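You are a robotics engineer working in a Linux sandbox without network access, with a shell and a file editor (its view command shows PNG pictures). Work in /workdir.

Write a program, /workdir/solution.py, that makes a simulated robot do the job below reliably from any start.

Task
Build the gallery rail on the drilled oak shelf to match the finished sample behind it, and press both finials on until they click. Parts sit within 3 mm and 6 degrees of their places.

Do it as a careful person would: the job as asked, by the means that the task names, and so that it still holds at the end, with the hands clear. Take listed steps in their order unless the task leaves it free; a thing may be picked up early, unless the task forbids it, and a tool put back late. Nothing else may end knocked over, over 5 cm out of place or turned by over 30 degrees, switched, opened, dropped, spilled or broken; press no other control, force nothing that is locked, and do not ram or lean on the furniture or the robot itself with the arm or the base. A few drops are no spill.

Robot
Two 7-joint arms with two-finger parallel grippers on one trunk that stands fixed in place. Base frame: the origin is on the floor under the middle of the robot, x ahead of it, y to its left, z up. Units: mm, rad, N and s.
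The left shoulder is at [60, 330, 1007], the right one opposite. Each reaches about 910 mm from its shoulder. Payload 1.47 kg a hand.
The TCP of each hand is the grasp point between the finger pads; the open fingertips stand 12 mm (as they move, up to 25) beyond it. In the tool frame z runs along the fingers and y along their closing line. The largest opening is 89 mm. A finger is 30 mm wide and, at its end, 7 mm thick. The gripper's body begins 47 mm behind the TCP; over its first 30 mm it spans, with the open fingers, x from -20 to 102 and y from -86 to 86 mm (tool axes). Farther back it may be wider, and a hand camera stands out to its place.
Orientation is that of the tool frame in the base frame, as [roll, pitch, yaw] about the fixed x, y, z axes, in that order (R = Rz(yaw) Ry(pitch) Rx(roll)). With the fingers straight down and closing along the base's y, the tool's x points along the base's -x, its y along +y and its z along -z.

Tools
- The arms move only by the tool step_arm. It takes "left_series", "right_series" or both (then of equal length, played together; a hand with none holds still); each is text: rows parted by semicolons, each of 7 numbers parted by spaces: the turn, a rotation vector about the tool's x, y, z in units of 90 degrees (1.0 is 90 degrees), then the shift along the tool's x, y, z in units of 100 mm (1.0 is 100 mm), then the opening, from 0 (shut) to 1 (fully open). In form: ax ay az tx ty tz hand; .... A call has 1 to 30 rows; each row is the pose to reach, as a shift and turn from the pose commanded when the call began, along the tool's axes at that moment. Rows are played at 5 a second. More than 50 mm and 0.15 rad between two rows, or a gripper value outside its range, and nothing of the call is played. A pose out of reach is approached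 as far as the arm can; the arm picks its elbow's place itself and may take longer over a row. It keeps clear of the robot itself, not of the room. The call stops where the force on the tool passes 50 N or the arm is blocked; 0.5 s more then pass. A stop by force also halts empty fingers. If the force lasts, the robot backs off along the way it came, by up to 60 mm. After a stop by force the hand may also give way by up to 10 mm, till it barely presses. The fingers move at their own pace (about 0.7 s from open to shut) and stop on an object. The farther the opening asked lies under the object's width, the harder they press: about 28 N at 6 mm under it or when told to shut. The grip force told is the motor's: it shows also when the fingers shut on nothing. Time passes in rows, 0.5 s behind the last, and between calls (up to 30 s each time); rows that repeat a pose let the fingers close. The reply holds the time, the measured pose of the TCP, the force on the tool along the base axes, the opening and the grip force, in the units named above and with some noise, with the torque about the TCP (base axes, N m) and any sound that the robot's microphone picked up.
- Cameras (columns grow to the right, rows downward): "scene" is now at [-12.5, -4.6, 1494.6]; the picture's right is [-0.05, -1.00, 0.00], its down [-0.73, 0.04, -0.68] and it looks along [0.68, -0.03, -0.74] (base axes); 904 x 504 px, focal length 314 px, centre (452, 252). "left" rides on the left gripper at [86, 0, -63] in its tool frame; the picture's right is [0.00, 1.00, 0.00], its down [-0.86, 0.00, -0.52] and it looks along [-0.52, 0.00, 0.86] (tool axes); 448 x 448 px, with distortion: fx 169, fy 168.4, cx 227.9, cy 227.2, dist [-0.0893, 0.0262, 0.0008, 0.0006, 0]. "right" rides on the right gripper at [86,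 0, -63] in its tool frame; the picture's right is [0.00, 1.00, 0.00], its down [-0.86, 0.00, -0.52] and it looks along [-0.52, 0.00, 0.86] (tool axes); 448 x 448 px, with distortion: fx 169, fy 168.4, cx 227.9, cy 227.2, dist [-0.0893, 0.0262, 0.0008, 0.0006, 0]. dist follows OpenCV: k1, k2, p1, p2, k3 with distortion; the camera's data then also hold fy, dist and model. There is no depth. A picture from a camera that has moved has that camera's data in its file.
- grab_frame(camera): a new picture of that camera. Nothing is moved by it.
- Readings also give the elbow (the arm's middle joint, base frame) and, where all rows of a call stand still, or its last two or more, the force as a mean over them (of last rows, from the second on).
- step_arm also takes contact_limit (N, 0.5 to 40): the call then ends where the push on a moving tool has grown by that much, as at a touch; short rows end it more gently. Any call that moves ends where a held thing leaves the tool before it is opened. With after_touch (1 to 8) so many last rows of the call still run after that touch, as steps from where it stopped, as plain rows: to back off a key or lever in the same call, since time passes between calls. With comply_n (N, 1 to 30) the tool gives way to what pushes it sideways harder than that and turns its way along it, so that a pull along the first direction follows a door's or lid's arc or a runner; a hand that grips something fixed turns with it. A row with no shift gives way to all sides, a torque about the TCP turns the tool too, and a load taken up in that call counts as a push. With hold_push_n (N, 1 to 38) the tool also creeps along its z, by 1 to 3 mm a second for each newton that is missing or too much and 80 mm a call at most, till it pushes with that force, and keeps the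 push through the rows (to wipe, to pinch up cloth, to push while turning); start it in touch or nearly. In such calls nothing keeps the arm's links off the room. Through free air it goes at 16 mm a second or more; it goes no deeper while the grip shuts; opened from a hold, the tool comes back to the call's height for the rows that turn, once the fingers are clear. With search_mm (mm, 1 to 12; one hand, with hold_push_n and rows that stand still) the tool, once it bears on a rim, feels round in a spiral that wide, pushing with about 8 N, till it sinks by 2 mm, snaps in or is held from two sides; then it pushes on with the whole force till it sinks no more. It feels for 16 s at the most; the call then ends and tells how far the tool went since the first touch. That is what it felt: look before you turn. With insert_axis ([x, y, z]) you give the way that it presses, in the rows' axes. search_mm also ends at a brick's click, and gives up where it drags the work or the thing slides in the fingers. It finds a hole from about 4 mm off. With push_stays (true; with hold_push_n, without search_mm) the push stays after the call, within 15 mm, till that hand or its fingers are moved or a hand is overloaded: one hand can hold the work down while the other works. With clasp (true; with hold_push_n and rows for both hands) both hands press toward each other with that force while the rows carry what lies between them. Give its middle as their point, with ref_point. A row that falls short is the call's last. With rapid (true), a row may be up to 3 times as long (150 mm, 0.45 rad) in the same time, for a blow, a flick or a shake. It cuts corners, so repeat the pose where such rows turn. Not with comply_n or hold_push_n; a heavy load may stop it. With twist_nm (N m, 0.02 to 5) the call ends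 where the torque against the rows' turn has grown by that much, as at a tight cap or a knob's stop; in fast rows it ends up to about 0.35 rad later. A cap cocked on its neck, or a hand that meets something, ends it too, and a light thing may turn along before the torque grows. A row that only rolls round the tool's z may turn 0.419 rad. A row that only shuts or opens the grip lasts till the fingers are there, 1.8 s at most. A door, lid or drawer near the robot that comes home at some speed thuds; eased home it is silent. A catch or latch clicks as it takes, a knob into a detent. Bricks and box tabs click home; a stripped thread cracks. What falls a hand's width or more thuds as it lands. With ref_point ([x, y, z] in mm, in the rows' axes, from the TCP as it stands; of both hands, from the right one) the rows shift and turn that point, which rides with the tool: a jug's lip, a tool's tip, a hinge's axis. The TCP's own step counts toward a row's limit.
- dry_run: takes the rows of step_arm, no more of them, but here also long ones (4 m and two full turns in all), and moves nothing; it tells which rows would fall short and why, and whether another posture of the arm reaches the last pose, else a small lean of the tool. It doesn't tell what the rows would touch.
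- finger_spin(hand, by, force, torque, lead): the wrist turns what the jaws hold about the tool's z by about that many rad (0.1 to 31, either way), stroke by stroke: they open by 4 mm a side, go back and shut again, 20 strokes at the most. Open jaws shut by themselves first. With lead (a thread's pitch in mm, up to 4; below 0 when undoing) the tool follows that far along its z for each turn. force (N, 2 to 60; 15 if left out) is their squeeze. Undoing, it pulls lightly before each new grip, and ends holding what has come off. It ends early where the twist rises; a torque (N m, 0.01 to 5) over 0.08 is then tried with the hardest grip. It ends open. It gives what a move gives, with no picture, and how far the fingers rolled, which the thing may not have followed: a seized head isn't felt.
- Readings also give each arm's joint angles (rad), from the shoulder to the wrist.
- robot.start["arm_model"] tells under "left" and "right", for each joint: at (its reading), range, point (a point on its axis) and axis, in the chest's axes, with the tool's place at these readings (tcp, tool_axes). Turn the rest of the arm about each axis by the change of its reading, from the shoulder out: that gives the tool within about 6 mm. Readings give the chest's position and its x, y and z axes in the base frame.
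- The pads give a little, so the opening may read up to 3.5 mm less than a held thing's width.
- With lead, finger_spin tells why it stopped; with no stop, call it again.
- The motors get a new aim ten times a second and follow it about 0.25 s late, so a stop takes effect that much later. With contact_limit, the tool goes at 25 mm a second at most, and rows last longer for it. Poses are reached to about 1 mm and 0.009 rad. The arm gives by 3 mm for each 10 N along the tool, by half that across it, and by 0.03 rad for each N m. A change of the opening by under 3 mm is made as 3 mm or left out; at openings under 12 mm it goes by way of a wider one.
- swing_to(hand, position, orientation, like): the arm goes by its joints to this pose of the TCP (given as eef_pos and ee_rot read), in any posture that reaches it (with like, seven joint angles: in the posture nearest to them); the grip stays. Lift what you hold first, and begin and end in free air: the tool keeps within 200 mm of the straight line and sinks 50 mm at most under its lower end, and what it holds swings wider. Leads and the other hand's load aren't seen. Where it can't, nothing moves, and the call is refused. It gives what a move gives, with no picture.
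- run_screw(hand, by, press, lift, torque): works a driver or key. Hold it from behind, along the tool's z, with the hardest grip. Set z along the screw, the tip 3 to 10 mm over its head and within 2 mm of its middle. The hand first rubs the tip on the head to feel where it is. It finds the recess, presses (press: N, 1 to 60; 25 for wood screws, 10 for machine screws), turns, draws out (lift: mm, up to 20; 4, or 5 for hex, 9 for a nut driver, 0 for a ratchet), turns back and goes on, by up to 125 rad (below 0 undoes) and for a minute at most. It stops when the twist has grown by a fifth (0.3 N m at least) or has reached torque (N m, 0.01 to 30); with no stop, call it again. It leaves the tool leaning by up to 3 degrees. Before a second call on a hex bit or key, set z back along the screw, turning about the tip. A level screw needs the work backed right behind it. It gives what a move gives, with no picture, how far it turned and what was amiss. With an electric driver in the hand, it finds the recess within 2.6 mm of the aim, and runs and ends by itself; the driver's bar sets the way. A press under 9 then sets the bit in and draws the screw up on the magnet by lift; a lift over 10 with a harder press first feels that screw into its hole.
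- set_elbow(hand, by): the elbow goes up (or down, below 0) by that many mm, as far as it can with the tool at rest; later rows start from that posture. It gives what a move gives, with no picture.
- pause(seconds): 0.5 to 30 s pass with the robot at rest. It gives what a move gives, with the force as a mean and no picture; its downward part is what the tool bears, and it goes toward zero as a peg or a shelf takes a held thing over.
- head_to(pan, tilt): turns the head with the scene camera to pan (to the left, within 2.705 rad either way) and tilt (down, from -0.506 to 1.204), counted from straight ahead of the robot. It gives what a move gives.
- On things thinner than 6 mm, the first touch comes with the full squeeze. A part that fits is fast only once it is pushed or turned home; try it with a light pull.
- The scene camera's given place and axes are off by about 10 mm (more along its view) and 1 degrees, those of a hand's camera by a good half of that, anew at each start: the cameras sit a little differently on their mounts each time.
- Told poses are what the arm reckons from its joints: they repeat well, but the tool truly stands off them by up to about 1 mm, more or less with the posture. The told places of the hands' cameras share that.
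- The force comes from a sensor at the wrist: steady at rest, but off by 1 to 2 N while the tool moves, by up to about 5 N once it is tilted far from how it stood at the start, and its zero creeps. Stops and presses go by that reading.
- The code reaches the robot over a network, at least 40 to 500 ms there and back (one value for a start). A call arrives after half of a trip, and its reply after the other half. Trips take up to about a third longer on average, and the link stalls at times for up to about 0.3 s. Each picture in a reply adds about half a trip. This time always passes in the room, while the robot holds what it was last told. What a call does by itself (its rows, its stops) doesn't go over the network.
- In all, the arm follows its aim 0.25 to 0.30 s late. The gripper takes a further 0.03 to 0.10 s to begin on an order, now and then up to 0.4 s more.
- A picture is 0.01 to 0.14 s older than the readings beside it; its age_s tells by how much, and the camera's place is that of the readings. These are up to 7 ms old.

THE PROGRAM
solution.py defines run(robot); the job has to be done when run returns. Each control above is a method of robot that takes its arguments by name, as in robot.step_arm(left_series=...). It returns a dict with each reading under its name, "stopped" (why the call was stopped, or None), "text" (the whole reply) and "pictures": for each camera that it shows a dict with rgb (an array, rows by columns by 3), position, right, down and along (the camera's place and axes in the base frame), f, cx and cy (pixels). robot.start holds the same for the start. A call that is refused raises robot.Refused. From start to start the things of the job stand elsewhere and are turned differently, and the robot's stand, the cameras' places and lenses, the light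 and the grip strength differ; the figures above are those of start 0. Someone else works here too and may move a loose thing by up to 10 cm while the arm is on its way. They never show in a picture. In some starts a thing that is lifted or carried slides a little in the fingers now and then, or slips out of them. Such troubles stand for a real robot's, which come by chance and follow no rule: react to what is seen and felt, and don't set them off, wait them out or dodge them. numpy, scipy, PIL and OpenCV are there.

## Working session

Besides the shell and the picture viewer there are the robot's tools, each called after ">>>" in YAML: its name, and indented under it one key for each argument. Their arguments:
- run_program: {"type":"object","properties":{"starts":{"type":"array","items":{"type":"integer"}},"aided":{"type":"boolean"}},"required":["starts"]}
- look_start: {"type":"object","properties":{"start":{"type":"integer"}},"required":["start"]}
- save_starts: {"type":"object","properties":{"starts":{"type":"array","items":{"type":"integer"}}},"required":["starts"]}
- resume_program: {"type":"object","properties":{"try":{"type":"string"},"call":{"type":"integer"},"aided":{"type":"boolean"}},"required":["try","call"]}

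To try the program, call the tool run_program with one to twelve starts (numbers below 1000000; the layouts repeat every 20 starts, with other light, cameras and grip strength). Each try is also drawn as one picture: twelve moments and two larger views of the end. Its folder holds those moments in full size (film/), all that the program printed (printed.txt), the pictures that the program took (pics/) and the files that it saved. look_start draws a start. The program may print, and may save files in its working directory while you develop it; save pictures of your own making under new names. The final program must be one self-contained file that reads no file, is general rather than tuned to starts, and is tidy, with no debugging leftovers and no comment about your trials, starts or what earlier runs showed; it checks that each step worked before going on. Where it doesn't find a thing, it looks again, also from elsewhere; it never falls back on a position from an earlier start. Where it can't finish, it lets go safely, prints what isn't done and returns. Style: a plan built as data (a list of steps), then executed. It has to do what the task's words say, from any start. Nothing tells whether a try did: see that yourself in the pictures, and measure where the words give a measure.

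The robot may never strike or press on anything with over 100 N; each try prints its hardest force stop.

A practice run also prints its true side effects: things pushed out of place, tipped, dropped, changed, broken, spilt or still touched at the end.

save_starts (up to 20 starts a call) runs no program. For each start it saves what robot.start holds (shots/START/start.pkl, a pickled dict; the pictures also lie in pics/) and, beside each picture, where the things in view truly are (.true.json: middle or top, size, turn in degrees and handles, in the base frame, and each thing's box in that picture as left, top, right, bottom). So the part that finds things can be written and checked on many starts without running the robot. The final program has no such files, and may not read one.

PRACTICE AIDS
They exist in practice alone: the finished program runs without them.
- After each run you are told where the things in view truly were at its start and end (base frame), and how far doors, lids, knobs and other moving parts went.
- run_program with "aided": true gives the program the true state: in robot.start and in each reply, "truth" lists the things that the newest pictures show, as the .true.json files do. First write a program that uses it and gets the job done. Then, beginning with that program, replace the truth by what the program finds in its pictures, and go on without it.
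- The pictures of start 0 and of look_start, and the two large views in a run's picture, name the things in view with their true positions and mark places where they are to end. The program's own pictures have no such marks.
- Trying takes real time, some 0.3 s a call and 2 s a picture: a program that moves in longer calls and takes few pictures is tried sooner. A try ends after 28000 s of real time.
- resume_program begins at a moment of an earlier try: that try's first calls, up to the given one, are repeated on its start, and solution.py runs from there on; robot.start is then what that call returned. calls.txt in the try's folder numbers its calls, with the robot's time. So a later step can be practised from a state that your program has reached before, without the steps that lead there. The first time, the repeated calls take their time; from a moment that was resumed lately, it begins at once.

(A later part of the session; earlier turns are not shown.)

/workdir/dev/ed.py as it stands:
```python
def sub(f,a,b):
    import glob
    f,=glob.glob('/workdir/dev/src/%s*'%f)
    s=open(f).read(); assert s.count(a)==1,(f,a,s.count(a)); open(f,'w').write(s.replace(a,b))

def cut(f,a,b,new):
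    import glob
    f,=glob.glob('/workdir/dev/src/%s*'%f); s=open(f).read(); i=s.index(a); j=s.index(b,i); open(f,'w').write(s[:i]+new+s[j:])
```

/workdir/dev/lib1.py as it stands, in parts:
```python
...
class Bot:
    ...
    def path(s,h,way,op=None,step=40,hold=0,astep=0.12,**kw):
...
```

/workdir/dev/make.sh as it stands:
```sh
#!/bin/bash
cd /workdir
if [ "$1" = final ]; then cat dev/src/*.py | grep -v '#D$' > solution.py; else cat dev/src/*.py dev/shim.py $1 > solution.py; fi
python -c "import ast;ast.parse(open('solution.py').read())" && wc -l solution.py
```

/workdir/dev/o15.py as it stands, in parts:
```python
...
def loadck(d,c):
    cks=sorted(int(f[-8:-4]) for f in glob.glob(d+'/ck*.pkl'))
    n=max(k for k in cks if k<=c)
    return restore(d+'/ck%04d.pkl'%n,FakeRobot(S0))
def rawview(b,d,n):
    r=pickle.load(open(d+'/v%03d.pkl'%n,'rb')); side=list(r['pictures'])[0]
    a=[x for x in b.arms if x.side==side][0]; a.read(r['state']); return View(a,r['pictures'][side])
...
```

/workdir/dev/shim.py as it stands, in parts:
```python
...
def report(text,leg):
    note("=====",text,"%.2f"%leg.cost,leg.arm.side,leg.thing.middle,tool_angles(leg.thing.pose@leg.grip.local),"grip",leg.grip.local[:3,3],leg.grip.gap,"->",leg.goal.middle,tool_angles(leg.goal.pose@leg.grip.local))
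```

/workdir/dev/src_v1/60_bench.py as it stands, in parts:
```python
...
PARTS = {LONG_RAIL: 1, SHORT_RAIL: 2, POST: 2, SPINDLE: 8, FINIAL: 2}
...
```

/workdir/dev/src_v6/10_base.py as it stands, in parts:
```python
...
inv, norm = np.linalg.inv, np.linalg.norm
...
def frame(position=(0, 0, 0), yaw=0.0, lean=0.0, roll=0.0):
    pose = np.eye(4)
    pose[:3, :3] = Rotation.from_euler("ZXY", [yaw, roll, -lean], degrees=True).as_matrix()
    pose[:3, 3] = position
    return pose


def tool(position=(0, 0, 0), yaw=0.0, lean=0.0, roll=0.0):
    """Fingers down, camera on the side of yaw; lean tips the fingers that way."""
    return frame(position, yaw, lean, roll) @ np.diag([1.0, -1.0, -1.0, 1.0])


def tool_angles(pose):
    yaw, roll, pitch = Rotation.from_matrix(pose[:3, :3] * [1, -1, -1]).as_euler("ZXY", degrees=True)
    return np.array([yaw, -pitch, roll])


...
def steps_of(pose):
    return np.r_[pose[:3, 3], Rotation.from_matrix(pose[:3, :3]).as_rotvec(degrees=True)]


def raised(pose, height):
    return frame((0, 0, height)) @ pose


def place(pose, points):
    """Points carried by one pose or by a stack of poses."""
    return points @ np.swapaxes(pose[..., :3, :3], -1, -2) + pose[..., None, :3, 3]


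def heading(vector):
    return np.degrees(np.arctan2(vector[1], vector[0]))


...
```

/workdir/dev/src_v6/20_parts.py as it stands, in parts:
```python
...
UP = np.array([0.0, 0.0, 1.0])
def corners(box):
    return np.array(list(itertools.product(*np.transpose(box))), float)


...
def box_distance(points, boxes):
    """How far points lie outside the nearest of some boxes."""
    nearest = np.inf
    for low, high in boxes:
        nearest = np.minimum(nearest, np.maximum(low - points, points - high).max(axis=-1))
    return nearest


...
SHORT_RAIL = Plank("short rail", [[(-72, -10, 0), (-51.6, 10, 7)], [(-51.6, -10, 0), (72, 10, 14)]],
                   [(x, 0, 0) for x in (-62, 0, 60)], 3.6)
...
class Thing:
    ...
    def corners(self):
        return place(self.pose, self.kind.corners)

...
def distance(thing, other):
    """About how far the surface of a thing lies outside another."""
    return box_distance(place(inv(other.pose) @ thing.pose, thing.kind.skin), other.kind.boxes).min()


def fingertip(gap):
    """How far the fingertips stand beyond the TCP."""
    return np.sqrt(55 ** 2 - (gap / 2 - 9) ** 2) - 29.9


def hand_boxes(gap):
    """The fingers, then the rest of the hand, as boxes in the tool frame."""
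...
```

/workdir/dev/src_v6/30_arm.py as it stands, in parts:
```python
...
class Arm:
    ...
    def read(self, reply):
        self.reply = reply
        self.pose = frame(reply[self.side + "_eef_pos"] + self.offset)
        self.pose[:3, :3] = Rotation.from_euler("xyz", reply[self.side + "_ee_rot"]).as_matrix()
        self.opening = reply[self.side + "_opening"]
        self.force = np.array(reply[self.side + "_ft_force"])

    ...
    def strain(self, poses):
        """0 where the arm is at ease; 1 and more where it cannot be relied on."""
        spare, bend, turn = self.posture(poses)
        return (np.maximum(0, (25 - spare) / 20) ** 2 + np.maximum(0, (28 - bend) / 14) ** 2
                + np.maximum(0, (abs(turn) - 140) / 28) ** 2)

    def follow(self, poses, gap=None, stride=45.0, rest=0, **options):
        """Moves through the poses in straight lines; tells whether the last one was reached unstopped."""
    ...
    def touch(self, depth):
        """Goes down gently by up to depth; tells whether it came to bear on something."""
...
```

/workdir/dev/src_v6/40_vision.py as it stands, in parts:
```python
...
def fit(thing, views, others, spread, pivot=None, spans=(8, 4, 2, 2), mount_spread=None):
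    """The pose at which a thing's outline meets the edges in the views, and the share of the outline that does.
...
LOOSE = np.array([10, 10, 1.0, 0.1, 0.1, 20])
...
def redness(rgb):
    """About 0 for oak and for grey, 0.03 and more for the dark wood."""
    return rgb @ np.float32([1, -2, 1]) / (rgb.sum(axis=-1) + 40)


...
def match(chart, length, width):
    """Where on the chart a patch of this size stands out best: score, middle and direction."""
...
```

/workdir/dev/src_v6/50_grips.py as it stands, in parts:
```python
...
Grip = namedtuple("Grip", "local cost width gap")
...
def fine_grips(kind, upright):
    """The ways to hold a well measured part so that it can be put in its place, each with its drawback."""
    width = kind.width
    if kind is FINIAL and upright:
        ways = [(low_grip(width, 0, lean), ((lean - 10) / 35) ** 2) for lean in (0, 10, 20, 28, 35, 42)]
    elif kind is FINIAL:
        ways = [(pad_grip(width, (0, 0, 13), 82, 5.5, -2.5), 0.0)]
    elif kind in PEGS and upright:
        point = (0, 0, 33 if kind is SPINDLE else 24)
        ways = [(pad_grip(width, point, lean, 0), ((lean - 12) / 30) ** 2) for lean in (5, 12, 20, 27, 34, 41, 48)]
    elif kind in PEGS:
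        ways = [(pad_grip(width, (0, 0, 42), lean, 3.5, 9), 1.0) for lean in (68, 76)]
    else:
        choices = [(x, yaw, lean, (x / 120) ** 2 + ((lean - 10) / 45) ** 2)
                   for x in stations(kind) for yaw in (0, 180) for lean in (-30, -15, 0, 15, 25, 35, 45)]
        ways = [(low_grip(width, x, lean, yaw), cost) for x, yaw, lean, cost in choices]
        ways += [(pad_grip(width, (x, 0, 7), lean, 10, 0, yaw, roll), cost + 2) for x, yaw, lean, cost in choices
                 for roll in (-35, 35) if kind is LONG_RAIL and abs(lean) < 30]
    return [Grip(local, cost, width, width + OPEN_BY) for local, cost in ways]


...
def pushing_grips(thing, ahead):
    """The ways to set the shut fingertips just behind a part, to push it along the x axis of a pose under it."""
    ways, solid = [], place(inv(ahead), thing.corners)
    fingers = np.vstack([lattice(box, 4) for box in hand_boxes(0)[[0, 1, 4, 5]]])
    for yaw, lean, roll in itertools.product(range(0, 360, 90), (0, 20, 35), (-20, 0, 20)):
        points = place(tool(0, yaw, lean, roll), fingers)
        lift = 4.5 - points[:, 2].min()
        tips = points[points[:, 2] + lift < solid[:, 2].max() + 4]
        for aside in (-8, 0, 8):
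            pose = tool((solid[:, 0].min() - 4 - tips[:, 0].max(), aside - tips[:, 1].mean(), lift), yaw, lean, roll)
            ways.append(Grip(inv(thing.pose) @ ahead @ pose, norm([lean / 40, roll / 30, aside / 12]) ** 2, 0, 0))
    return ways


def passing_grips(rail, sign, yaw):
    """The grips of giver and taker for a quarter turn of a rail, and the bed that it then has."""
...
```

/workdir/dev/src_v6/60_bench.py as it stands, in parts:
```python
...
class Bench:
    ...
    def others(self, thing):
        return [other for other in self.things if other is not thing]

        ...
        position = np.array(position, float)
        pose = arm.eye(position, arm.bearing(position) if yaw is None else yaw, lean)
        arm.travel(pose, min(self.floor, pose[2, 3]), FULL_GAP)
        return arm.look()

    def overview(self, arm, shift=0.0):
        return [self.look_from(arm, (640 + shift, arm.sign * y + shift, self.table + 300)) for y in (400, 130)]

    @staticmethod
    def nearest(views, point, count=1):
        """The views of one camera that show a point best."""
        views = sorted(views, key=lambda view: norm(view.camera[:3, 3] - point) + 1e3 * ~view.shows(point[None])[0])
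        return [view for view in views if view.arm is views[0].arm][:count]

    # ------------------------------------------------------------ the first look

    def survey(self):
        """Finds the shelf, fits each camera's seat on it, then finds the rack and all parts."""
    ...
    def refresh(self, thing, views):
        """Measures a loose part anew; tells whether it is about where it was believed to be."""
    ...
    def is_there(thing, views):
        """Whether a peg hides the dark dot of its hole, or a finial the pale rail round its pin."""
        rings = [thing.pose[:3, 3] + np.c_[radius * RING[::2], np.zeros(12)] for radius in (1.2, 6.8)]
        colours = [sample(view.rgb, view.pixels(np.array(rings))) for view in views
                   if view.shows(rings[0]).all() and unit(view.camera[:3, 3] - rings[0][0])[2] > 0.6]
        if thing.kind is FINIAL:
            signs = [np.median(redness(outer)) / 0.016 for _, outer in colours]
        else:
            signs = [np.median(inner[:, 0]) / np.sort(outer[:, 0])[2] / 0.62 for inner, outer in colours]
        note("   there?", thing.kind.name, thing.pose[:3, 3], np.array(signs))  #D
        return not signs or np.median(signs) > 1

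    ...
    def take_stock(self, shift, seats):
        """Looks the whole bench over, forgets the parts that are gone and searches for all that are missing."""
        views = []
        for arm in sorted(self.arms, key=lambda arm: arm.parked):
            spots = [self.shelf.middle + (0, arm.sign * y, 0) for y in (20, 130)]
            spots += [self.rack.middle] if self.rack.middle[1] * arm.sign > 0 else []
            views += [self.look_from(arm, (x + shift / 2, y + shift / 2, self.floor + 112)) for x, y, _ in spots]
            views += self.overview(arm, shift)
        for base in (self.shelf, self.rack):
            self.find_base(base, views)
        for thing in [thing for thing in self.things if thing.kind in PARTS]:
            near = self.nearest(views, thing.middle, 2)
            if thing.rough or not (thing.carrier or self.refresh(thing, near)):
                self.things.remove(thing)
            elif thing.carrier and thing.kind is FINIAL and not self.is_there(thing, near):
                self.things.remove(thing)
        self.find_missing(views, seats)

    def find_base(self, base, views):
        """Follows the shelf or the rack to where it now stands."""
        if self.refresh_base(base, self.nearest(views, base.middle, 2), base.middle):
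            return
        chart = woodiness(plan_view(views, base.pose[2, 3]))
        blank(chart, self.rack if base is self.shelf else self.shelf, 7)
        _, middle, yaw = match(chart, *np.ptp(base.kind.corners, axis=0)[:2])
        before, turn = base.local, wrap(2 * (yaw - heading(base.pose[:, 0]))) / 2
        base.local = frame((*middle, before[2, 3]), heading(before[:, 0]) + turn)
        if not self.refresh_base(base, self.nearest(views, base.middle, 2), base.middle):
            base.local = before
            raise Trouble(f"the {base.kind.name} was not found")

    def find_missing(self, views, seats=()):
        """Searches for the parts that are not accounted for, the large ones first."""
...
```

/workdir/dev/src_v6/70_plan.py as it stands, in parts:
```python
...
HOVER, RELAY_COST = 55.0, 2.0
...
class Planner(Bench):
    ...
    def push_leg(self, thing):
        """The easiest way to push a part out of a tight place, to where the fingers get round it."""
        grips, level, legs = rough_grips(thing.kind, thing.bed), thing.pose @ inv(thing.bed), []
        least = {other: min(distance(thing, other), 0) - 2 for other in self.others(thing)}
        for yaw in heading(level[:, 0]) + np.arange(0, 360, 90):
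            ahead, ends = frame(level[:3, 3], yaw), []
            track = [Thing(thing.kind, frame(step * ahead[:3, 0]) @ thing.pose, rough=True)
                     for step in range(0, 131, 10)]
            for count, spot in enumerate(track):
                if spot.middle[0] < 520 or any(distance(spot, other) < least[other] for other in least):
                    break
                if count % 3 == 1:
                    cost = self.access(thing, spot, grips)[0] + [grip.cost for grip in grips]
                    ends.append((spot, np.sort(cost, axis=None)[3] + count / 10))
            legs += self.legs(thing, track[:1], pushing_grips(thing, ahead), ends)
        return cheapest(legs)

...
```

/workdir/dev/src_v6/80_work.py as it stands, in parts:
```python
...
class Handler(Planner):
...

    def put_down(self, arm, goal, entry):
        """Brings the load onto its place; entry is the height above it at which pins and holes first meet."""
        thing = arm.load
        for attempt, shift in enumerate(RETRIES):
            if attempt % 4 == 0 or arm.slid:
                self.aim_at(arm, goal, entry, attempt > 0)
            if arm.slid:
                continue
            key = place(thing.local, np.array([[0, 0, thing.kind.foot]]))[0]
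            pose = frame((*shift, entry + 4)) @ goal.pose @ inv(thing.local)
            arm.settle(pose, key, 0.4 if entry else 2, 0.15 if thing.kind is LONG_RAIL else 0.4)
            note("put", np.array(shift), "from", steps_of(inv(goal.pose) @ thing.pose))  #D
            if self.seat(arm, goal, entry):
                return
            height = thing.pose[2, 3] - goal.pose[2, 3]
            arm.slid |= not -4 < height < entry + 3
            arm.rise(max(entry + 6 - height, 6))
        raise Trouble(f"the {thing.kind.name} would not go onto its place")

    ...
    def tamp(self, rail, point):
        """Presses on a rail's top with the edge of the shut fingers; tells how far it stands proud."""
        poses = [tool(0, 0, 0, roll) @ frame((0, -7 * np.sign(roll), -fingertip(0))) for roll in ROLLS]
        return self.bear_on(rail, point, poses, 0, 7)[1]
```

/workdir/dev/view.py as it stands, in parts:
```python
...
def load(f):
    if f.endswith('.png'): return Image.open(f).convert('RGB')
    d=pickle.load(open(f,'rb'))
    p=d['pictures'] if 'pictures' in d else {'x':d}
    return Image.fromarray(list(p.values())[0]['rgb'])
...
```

```bash
cd /workdir/dev; cat > o32.py <<'EOF'
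exec(open('/workdir/dev/off.py').read())
R=pickle.load(open('/tmp/fin.pkl','rb'))
def feats(c):
    ring,ref=c
    g=lambda x: x[:,1]/(x[:,0]+5)
    return [np.median(redness(ring))/0.016,(np.median(redness(ring))-np.median(redness(ref)))/0.016,np.median(ring[:,1])/np.median(ref[:,1]),np.median(ring[:,1])/np.percentile(ref[:,1],75),np.median(ring[:,1]),np.median(g(ring))/np.median(g(ref))]
F=np.array([feats(r[4]) for r in R]); y=np.array([r[2] for r in R]); s=np.array([r[3] for r in R])
for name,m in (('finial single',y&s),('finial stock',y&~s),('bare',~y)):
    print(name,m.sum()); print(np.percentile(F[m],[0,3,10,50,90,97,100],axis=0).T)
for i in np.argsort(F[:,0]):
    if 0.45<F[i,0]<1.4: print(R[i][:4],F[i])
EOF
python o32.py
```

```text
finial single 74
[[ 0.96  1.42  1.6   1.99  2.22  2.28  2.38]
 [ 0.84  1.24  1.43  1.96  2.57  2.66  3.12]
 [ 0.29  0.4   0.5   0.61  0.74  0.85  0.88]
 [ 0.29  0.39  0.49  0.59  0.71  0.8   0.83]
 [29.87 45.38 52.87 61.42 70.77 74.95 83.87]
 [ 0.87  0.87  0.92  0.96  1.    1.01  1.02]]
finial stock 41
[[ 1.08  1.27  1.55  1.94  2.35  2.55  2.65]
 [ 0.08  0.25  0.87  1.9   2.5   2.64  2.76]
 [ 0.34  0.34  0.38  0.49  0.64  0.71  0.85]
 [ 0.32  0.34  0.36  0.47  0.63  0.68  0.72]
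 [29.57 31.31 33.66 48.1  66.02 72.24 74.57]
 [ 0.83  0.85  0.86  0.91  0.99  1.    1.01]]
bare 66
[[ -0.65  -0.02   0.08   0.36   0.63   0.76   0.8 ]
 [ -0.37  -0.29  -0.17   0.14   0.43   0.61   0.96]
 [  0.69   0.71   0.77   0.83   0.88   0.9    0.9 ]
 [  0.67   0.69   0.72   0.79   0.85   0.88   0.9 ]
 [ 57.61  59.19  67.97  78.45  89.13 103.26 105.68]
 [  0.96   0.96   0.97   0.98   1.     1.     1.01]]
('/023_start50', 99, False, False) [ 0.47  0.19  0.86  0.85 75.83  0.99]
('/024_start70', 126, False, False) [ 0.49  0.25  0.79  0.77 83.69  0.98]
('032_start176', 117, False, False) [ 0.5  -0.15  0.83  0.8  79.17  1.01]
('032_start172', 173, False, False) [ 0.5   0.15  0.74  0.68 69.21  0.98]
('/023_start41', 142, False, False) [ 0.51  0.6   0.79  0.75 84.27  0.99]
('/024_start70', 125, False, False) [ 0.51 -0.07  0.83  0.82 80.91  0.99]
('/023_start50', 98, False, False) [  0.51   0.23   0.83   0.82 103.2    0.98]
('/023_start41', 141, False, False) [ 0.52  0.14  0.82  0.77 78.8   0.97]
('/023_start50', 159, False, False) [ 0.52  0.27  0.87  0.86 68.42  0.98]
('/023_start50', 158, False, False) [ 0.54  0.11  0.87  0.85 68.38  0.99]
('/032_start68', 183, False, False) [ 0.57  0.14  0.88  0.85 87.27  0.99]
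('/023_start41', 154, False, False) [ 0.57  0.25  0.83  0.78 78.3   0.98]
('/032_start68', 184, False, False) [ 0.61  0.02  0.81  0.79 81.89  0.99]
('/023_start41', 167, False, False) [ 0.62  0.33  0.84  0.79 77.55  0.98]
('/023_start41', 100, False, False) [ 0.63  0.3   0.89  0.85 78.6   0.98]
('/023_start50', 86, False, False) [ 0.63  0.32  0.84  0.83 84.63  0.99]
('/023_start41', 166, False, False) [ 0.63  0.33  0.85  0.79 76.01  0.97]
('/023_start50', 141, False, False) [ 0.67  0.34  0.86  0.85 68.19  0.99]
('/023_start41', 153, False, False) [ 0.67  0.42  0.84  0.79 76.18  0.97]
('/023_start50', 132, False, False) [ 0.75  0.32  0.81  0.8  79.18  0.99]
('/023_start50', 150, False, False) [ 0.76  0.3   0.85  0.85 75.43  1.  ]
('032_start171', 128, False, False) [ 0.78  0.38  0.76  0.71 76.68  0.98]
('/023_start41', 101, False, False) [ 0.8   0.36  0.82  0.78 74.92  0.98]
('034_start245', 82, True, True) [ 0.96  1.34  0.55  0.55 61.59  0.99]
('034_start245', 89, True, False) [ 1.08  0.87  0.61  0.6  63.56  1.01]
('/023_start54', 122, True, False) [ 1.25  0.65  0.5   0.47 45.57  0.92]
('034_start245', 101, True, True) [ 1.28  1.21  0.6   0.58 63.79  1.  ]
('/023_start54', 124, True, False) [ 1.35  0.78  0.48  0.47 47.15  0.95]
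```

```bash
cd /workdir/dev; cat >> o32.py <<'EOF'
print()
for name,f in (('abs',F[:,0]*80/F[:,4]),('ref',F[:,0]/F[:,2]),('sum',F[:,0]+(70-F[:,4])/40),('sumref',F[:,0]+2*(0.7-F[:,2]))):
    print(name,np.sort(f[~y])[-4:],np.sort(f[y])[:4])
EOF
python o32.py | tail -4; cat > o33.py <<'EOF'
exec(open('/workdir/dev/o15.py').read().split("if __name__")[0])
import builtins
out=[]
def note(*a): out.append(a)
for d in sorted(glob.glob('/workdir/runs/03[234]*')):
    if not os.path.exists(d+'/log.txt'): continue
    L=open(d+'/log.txt').read().split('\n'); seen=0; tv=None
    for i,l in enumerate(L):
        m=re.match(r'\[c(\d+) v(\d+) t\d+\] (.*)',l)
        if not m: continue
        c,v,t=int(m[1]),int(m[2]),m[3]
        if t.startswith('TROUBLE'): tv=v
        elif tv is not None and t.startswith('refresh shelf') and v-tv>=8 and seen<3:
            cks=sorted(int(f[-8:-4]) for f in glob.glob(d+'/ck*.pkl')); later=[k for k in cks if k>=c]
            if later:
                b=loadck(d,later[0]); V=[rawview(b,d,n) for n in range(v-9 if v-tv>=9 else v-8,v)]; seen+=1
                res=[]
                for th in b.things:
                    if th.pegged and th.carrier is b.shelf and not any(not o.kind.round and o.carrier and distance(o,th)<3 for o in b.others(th)):
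                        out.clear(); b.is_there(th,V); s=out[-1][-1]; res.append(np.median(s) if len(s) else 9)
                rails=[(th.kind.name[0],round(fit(th,b.nearest(V,th.middle,2),b.others(th),LOOSE)[1],2)) for th in b.things if not th.kind.round and th.carrier]
                print(d[-12:],c,'pegs',len(res),np.round(sorted(res)[:2],2),rails,flush=True)
            tv=None
EOF
timeout 550 python o33.py
```

```text
abs [0.79 0.8  0.81 0.85] [1.25 1.36 1.6  1.68]
ref [0.89 0.92 0.98 1.02] [1.74 1.79 2.12 2.14]
sum [0.62 0.62 0.68 0.72] [1.17 1.24 1.43 1.43]
sumref [0.46 0.53 0.56 0.66] [1.25 1.27 1.49 1.5 ]
032_start169 360 pegs 9 [1.41 1.42] []
032_start169 504 pegs 8 [1.54 1.65] [('s', np.float64(0.98)), ('s', np.float64(0.97)), ('l', np.float64(0.18))]
032_start169 619 pegs 8 [1.53 1.6 ] [('s', np.float64(0.97)), ('s', np.float64(0.98)), ('l', np.float64(0.99))]
032_start171 123 pegs 1 [1.53] []
032_start171 552 pegs 8 [1.54 1.56] [('s', np.float64(0.98)), ('s', np.float64(0.98))]
032_start171 692 pegs 8 [1.63 1.7 ] [('s', np.float64(0.99)), ('s', np.float64(0.98)), ('l', np.float64(0.98))]
032_start172 263 pegs 5 [1.39 1.41] []
032_start172 304 pegs 5 [1.41 1.61] []
032_start172 451 pegs 8 [1.37 1.44] []
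032_start173 160 pegs 2 [2.06 2.2 ] []
032_start173 476 pegs 9 [1.78 1.81] [('s', np.float64(0.97))]
032_start173 558 pegs 8 [1.58 1.6 ] [('s', np.float64(0.96)), ('s', np.float64(0.91))]
032_start176 153 pegs 2 [1.38 1.43] []
032_start176 332 pegs 7 [1.61 1.75] []
032_start176 605 pegs 8 [1.46 1.67] [('l', np.float64(0.98)), ('s', np.float64(0.98)), ('s', np.float64(0.96))]
/032_start65 188 pegs 2 [1.41 1.58] []
/032_start65 337 pegs 6 [1.39 1.44] []
/032_start65 519 pegs 10 [1.38 1.5 ] []
/032_start68 122 pegs 1 [1.31] []
/032_start68 215 pegs 2 [1.3  1.31] []
/032_start68 256 pegs 2 [1.35 1.38] []
/032_start94 122 pegs 0 [] []
/032_start94 398 pegs 5 [1.45 1.55] []
/032_start94 551 pegs 8 [1.34 1.57] []
033_start201 563 pegs 8 [1.64 1.66] [('l', np.float64(0.95)), ('s', np.float64(0.99)), ('s', np.float64(0.94))]
033_start203 525 pegs 8 [1.41 1.49] [('l', np.float64(0.98)), ('s', np.float64(0.9)), ('s', np.float64(0.99))]
033_start204 119 pegs 1 [1.5] []
033_start204 398 pegs 9 [1.34 1.47] []
033_start204 422 pegs 9 [1.43 1.5 ] []
033_start207 324 pegs 8 [1.34 1.43] []
033_start207 578 pegs 8 [1.56 1.74] [('l', np.float64(0.96)), ('s', np.float64(0.95)), ('s', np.float64(0.99))]
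033_start209 525 pegs 8 [1.47 1.61] [('l', np.float64(0.83)), ('s', np.float64(0.93)), ('s', np.float64(0.99))]
033_start209 549 pegs 8 [1.4  1.54] [('l', np.float64(0.79)), ('s', np.float64(0.89)), ('s', np.float64(0.99))]
033_start209 573 pegs 8 [1.44 1.52] [('l', np.float64(0.87)), ('s', np.float64(0.92)), ('s', np.float64(0.99))]
033_start210 538 pegs 8 [1.39 1.49] [('s', np.float64(0.88)), ('s', np.float64(0.95))]
033_start214 412 pegs 10 [1.5  1.55] []
033_start215 291 pegs 4 [1.4  1.51] []
033_start215 362 pegs 4 [1.33 1.42] []
033_start215 588 pegs 10 [1.39 1.46] []
033_start217 494 pegs 8 [1.55 1.6 ] [('l', np.float64(0.84)), ('s', np.float64(0.97)), ('s', np.float64(1.0))]
034_start207 416 pegs 9 [1.4  1.49] [('s', np.float64(0.99))]
034_start207 455 pegs 9 [1.42 1.55] [('s', np.float64(0.96))]
034_start215 434 pegs 8 [1.4  1.52] [('s', np.float64(0.98)), ('s', np.float64(0.96))]
034_start234 451 pegs 9 [1.42 1.59] [('s', np.float64(0.99))]
034_start234 564 pegs 8 [1.42 1.56] [('l', np.float64(0.91)), ('s', np.float64(0.99)), ('s', np.float64(0.97))]
034_start234 695 pegs 8 [1.39 1.48] [('s', np.float64(0.09)), ('s', np.float64(0.97))]
034_start245 510 pegs 8 [1.32 1.55] [('l', np.float64(0.98)), ('s', np.float64(0.95)), ('s', np.float64(0.97))]
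034_start256 419 pegs 9 [1.46 1.48] [('s', np.float64(0.93))]
034_start256 494 pegs 9 [1.53 1.54] [('s', np.float64(0.94))]
034_start256 518 pegs 9 [1.52 1.56] [('s', np.float64(0.96))]
```

```bash
cd /workdir/dev; python - <<'EOF'
s=open('o33.py').read()
s=s.replace("if th.pegged and th.carrier is b.shelf and not any(not o.kind.round and o.carrier and distance(o,th)<3 for o in b.others(th)):","if th.pegged:")
s=s.replace("res.append(np.median(s) if len(s) else 9)","res.append((round(float(np.median(s)),2) if len(s) else 9,th.kind.name,th.carrier.kind.name))")
s=s.replace("rails=[(th.kind","rails=[] and [(th.kind").replace("np.round(sorted(res)[:2],2)","sorted(res)[:2]")
open('o33.py','w').write(s)
EOF
timeout 550 python o33.py | sort -t'(' -k2 | head -14
```

```text
034_start234 695 pegs 10 [(0.58, 'post', 'shelf'), (1.39, 'spindle', 'shelf')] []
/032_start68 215 pegs 9 [(1.3, 'spindle', 'shelf'), (1.31, 'spindle', 'shelf')] []
/032_start68 122 pegs 9 [(1.31, 'spindle', 'shelf'), (1.51, 'spindle', 'rack')] []
034_start245 510 pegs 10 [(1.32, 'spindle', 'shelf'), (1.55, 'spindle', 'shelf')] []
032_start173 160 pegs 9 [(1.33, 'spindle', 'rack'), (1.36, 'spindle', 'rack')] []
033_start215 362 pegs 8 [(1.33, 'spindle', 'shelf'), (1.42, 'spindle', 'shelf')] []
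033_start207 324 pegs 9 [(1.34, 'spindle', 'shelf'), (1.43, 'spindle', 'shelf')] []
033_start204 398 pegs 9 [(1.34, 'spindle', 'shelf'), (1.47, 'spindle', 'shelf')] []
/032_start94 551 pegs 8 [(1.34, 'spindle', 'shelf'), (1.57, 'spindle', 'shelf')] []
/032_start68 256 pegs 8 [(1.35, 'spindle', 'shelf'), (1.38, 'spindle', 'shelf')] []
032_start172 451 pegs 8 [(1.37, 'spindle', 'shelf'), (1.44, 'spindle', 'shelf')] []
032_start176 153 pegs 9 [(1.38, 'spindle', 'shelf'), (1.41, 'spindle', 'rack')] []
/032_start65 519 pegs 10 [(1.38, 'spindle', 'shelf'), (1.5, 'spindle', 'shelf')] []
033_start204 119 pegs 9 [(1.39, 'spindle', 'rack'), (1.4, 'spindle', 'rack')] []
```

```bash
cd /workdir; cat > /tmp/e.py <<'EOF'
exec(open('dev/ed.py').read())
cut('80','''    @staticmethod
    def ease_in''','''    def put_down''','''    def ease_in(self, arm, goal):
        """Shifts the long rail outward and toward its low end, so that it cannot hang on a short rail's shoulder.

        Held near one end, that end is known to be down; else the tilt of the hand tells, or the other way is tried.
        """
        rail = arm.load
        outward = -self.shelf.pose[:3, 0]
        downhill = np.sign(inv(rail.local)[0, 3] / 100 - np.degrees(rail.pose[2, 0])) * rail.pose[:3, 0]
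        for shift in (1.3 * downhill + 1.3 * outward, -2.4 * downhill):
            arm.follow([frame(shift + 2.5 * UP) @ arm.aim], rest=1)
            arm.touch(9)
            note("eased", shift, steps_of(inv(goal.pose) @ rail.pose), arm.force - arm.zero)  #D
            if rail.pose[2, 3] < goal.pose[2, 3] + 2.6:
                return

''')
sub('80','frame((0, -7 * np.sign(roll), -fingertip(0)))','frame((0, -2 * np.sign(roll), -fingertip(0)))')
sub('50','''yaw, roll), cost + 2) for x''','''yaw, roll), cost + 5) for x''')
cut('50','''    for yaw, lean, roll in itertools.product(range(0, 360, 90)''','''    return ways


def passing''','''    for yaw, lean, roll in itertools.product(range(0, 360, 90), (-20, 0, 20, 35), (-35, -20, 0, 20, 35)):
        points = place(tool(0, yaw, lean, roll), fingers)
        lift = 4.5 - points[:, 2].min()
        tips = points[points[:, 2] + lift < solid[:, 2].max() + 4]
        for side in (-1, 0, 1):
            aside = side * (13 if yaw % 180 else 7) - tips[:, 1].mean()
            pose = tool((solid[:, 0].min() - 4 - tips[:, 0].max(), aside, lift), yaw, lean, roll)
            ways.append(Grip(inv(thing.pose) @ ahead @ pose, norm([lean / 40, roll / 30, side * 0.7]) ** 2, 0, 0))
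''')
sub('60','''signs = [np.median(redness(outer)) / 0.016 for _, outer in colours]''','''signs = [np.median(redness(outer) / outer[:, 1]) / 0.0002 for _, outer in colours]''')
cut('60','''        for thing in [thing for thing in self.things if thing.kind in PARTS]:''','''    def find_base''','''        self.things = [thing for thing in self.things if thing.kind not in PARTS or self.confirm(thing, views)]
        self.find_missing(views, seats)

    def confirm(self, thing, views):
        """Whether a part is still where it was believed to be; a loose one is measured anew."""
        near = self.nearest(views, thing.middle, 2)
        if thing.rough or not thing.carrier:
            return not thing.rough and self.refresh(thing, near)
        if thing.kind.round:
            return self.is_there(thing, views if thing.pegged else near)
        return fit(thing, near, self.others(thing), LOOSE)[1] > 0.4

''')
EOF
python /tmp/e.py; sed -n '/def take_stock/,/def find_base/p' dev/src/60_bench.py; dev/make.sh; cd dev; cat >> o32.py <<'EOF'
f=np.array([np.median(redness(r[4][0])/r[4][0][:,1])/0.0002 for r in R]); print(np.sort(f[~y])[-4:],np.sort(f[y])[:4])
EOF
python o32.py | tail -1; cat > o30.py <<'EOF'
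exec(open('/workdir/dev/o15.py').read().split("if __name__")[0])
for c in (427,494):
  b=loadck('/workdir/runs/034_start256',c)
  thing=[t for t in b.unplaced if t.kind is SHORT_RAIL and t.overturned][0]
  t0=time.time(); leg=b.push_leg(thing); report('push',leg) if leg.cost<np.inf else print('inf'); print(time.time()-t0)
EOF
python o30.py
```

```text
    def take_stock(self, shift, seats):
        """Looks the whole bench over, forgets the parts that are gone and searches for all that are missing."""
        views = []
        for arm in sorted(self.arms, key=lambda arm: arm.parked):
            spots = [self.shelf.middle + (0, arm.sign * y, 0) for y in (20, 130)]
            spots += [self.rack.middle] if self.rack.middle[1] * arm.sign > 0 else []
            views += [self.look_from(arm, (x + shift / 2, y + shift / 2, self.floor + 112)) for x, y, _ in spots]
            views += self.overview(arm, shift)
        for base in (self.shelf, self.rack):
            self.find_base(base, views)
        self.things = [thing for thing in self.things if thing.kind not in PARTS or self.confirm(thing, views)]
        self.find_missing(views, seats)

    def confirm(self, thing, views):
        """Whether a part is still where it was believed to be; a loose one is measured anew."""
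        near = self.nearest(views, thing.middle, 2)
        if thing.rough or not thing.carrier:
            return not thing.rough and self.refresh(thing, near)
        if thing.kind.round:
            return self.is_there(thing, views if thing.pegged else near)
        return fit(thing, near, self.others(thing), LOOSE)[1] > 0.4

    def find_base(self, base, views):
1966 solution.py
[0.82 0.83 0.84 0.88] [1.36 1.57 1.62 1.62]
inf
0.6580727100372314
inf
0.611900806427002
```

```bash
cd /workdir/dev; cat > o30.py <<'EOF'
exec(open('/workdir/dev/o15.py').read().split("if __name__")[0])
b=loadck('/workdir/runs/034_start256',494)
t=[t for t in b.unplaced if t.kind is SHORT_RAIL and t.overturned][0]
level = t.pose @ inv(t.bed); ahead=frame(level[:3,3],heading(level[:,0])+180)
rows=[]
for w in pushing_grips(t,ahead):
    T=(t.pose@w.local)[None]
    st=max(b.arms[0].strain(T)[0],b.arms[0].strain(raised(T,HOVER))[0])
    if st>1.5: continue
    hand=place(T,np.vstack([corners(box) for box in (*hand_boxes(w.gap)[:8], *hand_boxes(w.width))]))
    out=[]
    for o in b.others(t):
        ds=[box_distance(place(inv(T[0]),place(o.pose,o.kind.skin)),[bx]).min() for bx in hand_boxes(w.gap)]
        if min(ds)<1.5: out.append((o.kind.name,round(float(min(ds)),1),int(np.argmin(ds))))
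        if not o.kind.round:
            c=box_distance(place(inv(o.pose),hand),o.kind.boxes)[0]
            if c[:128].min()<1.2 or c[128:].min()<6: out.append(('C',o.kind.name,round(float(c.min()),1)))
    rows.append((sum(x[1]-1.5 for x in out if x[0]!='C'),T[0,:3,3],tool_angles(T[0]),round(float(st),2),out))
for r in sorted(rows,key=lambda r:-r[0])[:14]: print(*r[1:])
print(len(rows))
EOF
python o30.py
```

```text
[777.98 213.19 773.34] [170.19 -20.    35.  ] 0.05 []
[775.48 213.81 771.65] [-99.81  -0.    20.  ] 0.0 []
[774.93 216.87 775.09] [-99.81  20.    20.  ] 0.0 []
[775.48 217.05 773.34] [-99.81  20.    35.  ] 0.63 [('C', 'rack', -0.2)]
[774.99 218.56 775.6 ] [-99.81  35.    20.  ] 0.0 []
[775.34 218.19 773.78] [-99.81  35.    35.  ] 0.71 [('C', 'rack', -5.6)]
[777.98 213.19 773.34] [ -9.81  20.   -35.  ] 0.0 []
[779.71 212.5  773.78] [ -9.81  35.   -35.  ] 0.0 [('C', 'shelf', -0.2), ('C', 'rack', 1.5)]
[775.48 217.05 773.34] [ 80.19 -20.   -35.  ] 0.09 [('C', 'rack', -0.2)]
[774.93 216.87 775.09] [ 80.19 -20.   -20.  ] 0.0 []
[775.48 213.81 771.65] [ 80.19  -0.   -20.  ] 0.0 []
[775.08 211.49 775.09] [170.19 -20.    20.  ] 0.34 [('spindle', -0.8, 7)]
[775.08 211.49 775.09] [ -9.81  20.   -20.  ] 0.0 [('spindle', -0.8, 3)]
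[770.56 192.94 775.6 ] [-99.81  35.    20.  ] 0.0 [('shelf', -1.6, 4), ('C', 'shelf', -2.1)]
81
```

```bash
cd /workdir; cat > /tmp/e.py <<'EOF'
exec(open('dev/ed.py').read())
sub('50','for side in (-1, 0, 1):','for side in np.linspace(-1, 1, 7):')
sub('70','if count % 3 == 1:','if count in (1, 2, 3, 4, 6, 9, 13):')
EOF
python /tmp/e.py; cd dev; cat > o30.py <<'EOF'
exec(open('/workdir/dev/o15.py').read().split("if __name__")[0])
for c in (427,494,518):
  b=loadck('/workdir/runs/034_start256',c)
  thing=[t for t in b.unplaced if t.kind is SHORT_RAIL and t.overturned][0]
  t0=time.time(); leg=b.push_leg(thing); report('push',leg) if leg.cost<np.inf else print('inf'); print(time.time()-t0)
EOF
python o30.py
```

```text
===== push 3.54 left [683.88 216.08 750.87] [ 80.1  -0.  -20. ] grip [89.75 19.69 -1.67] 0 -> [644.48 222.96 750.87] [ 80.1  -0.  -20. ]
1.3309218883514404
===== push 3.33 left [684.85 216.29 751.87] [ 80.19  -0.   -20.  ] grip [89.76 19.64 -1.67] 0 -> [645.43 223.11 751.87] [ 80.19  -0.   -20.  ]
1.272629976272583
===== push 3.45 left [683.73 216.59 752.46] [ 79.81  -0.   -20.  ] grip [89.78 19.59 -1.66] 0 -> [644.36 223.66 752.46] [ 79.81  -0.   -20.  ]
1.2530817985534668
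```

```bash
cd /workdir; dev/make.sh
```

```text
1966 solution.py
```

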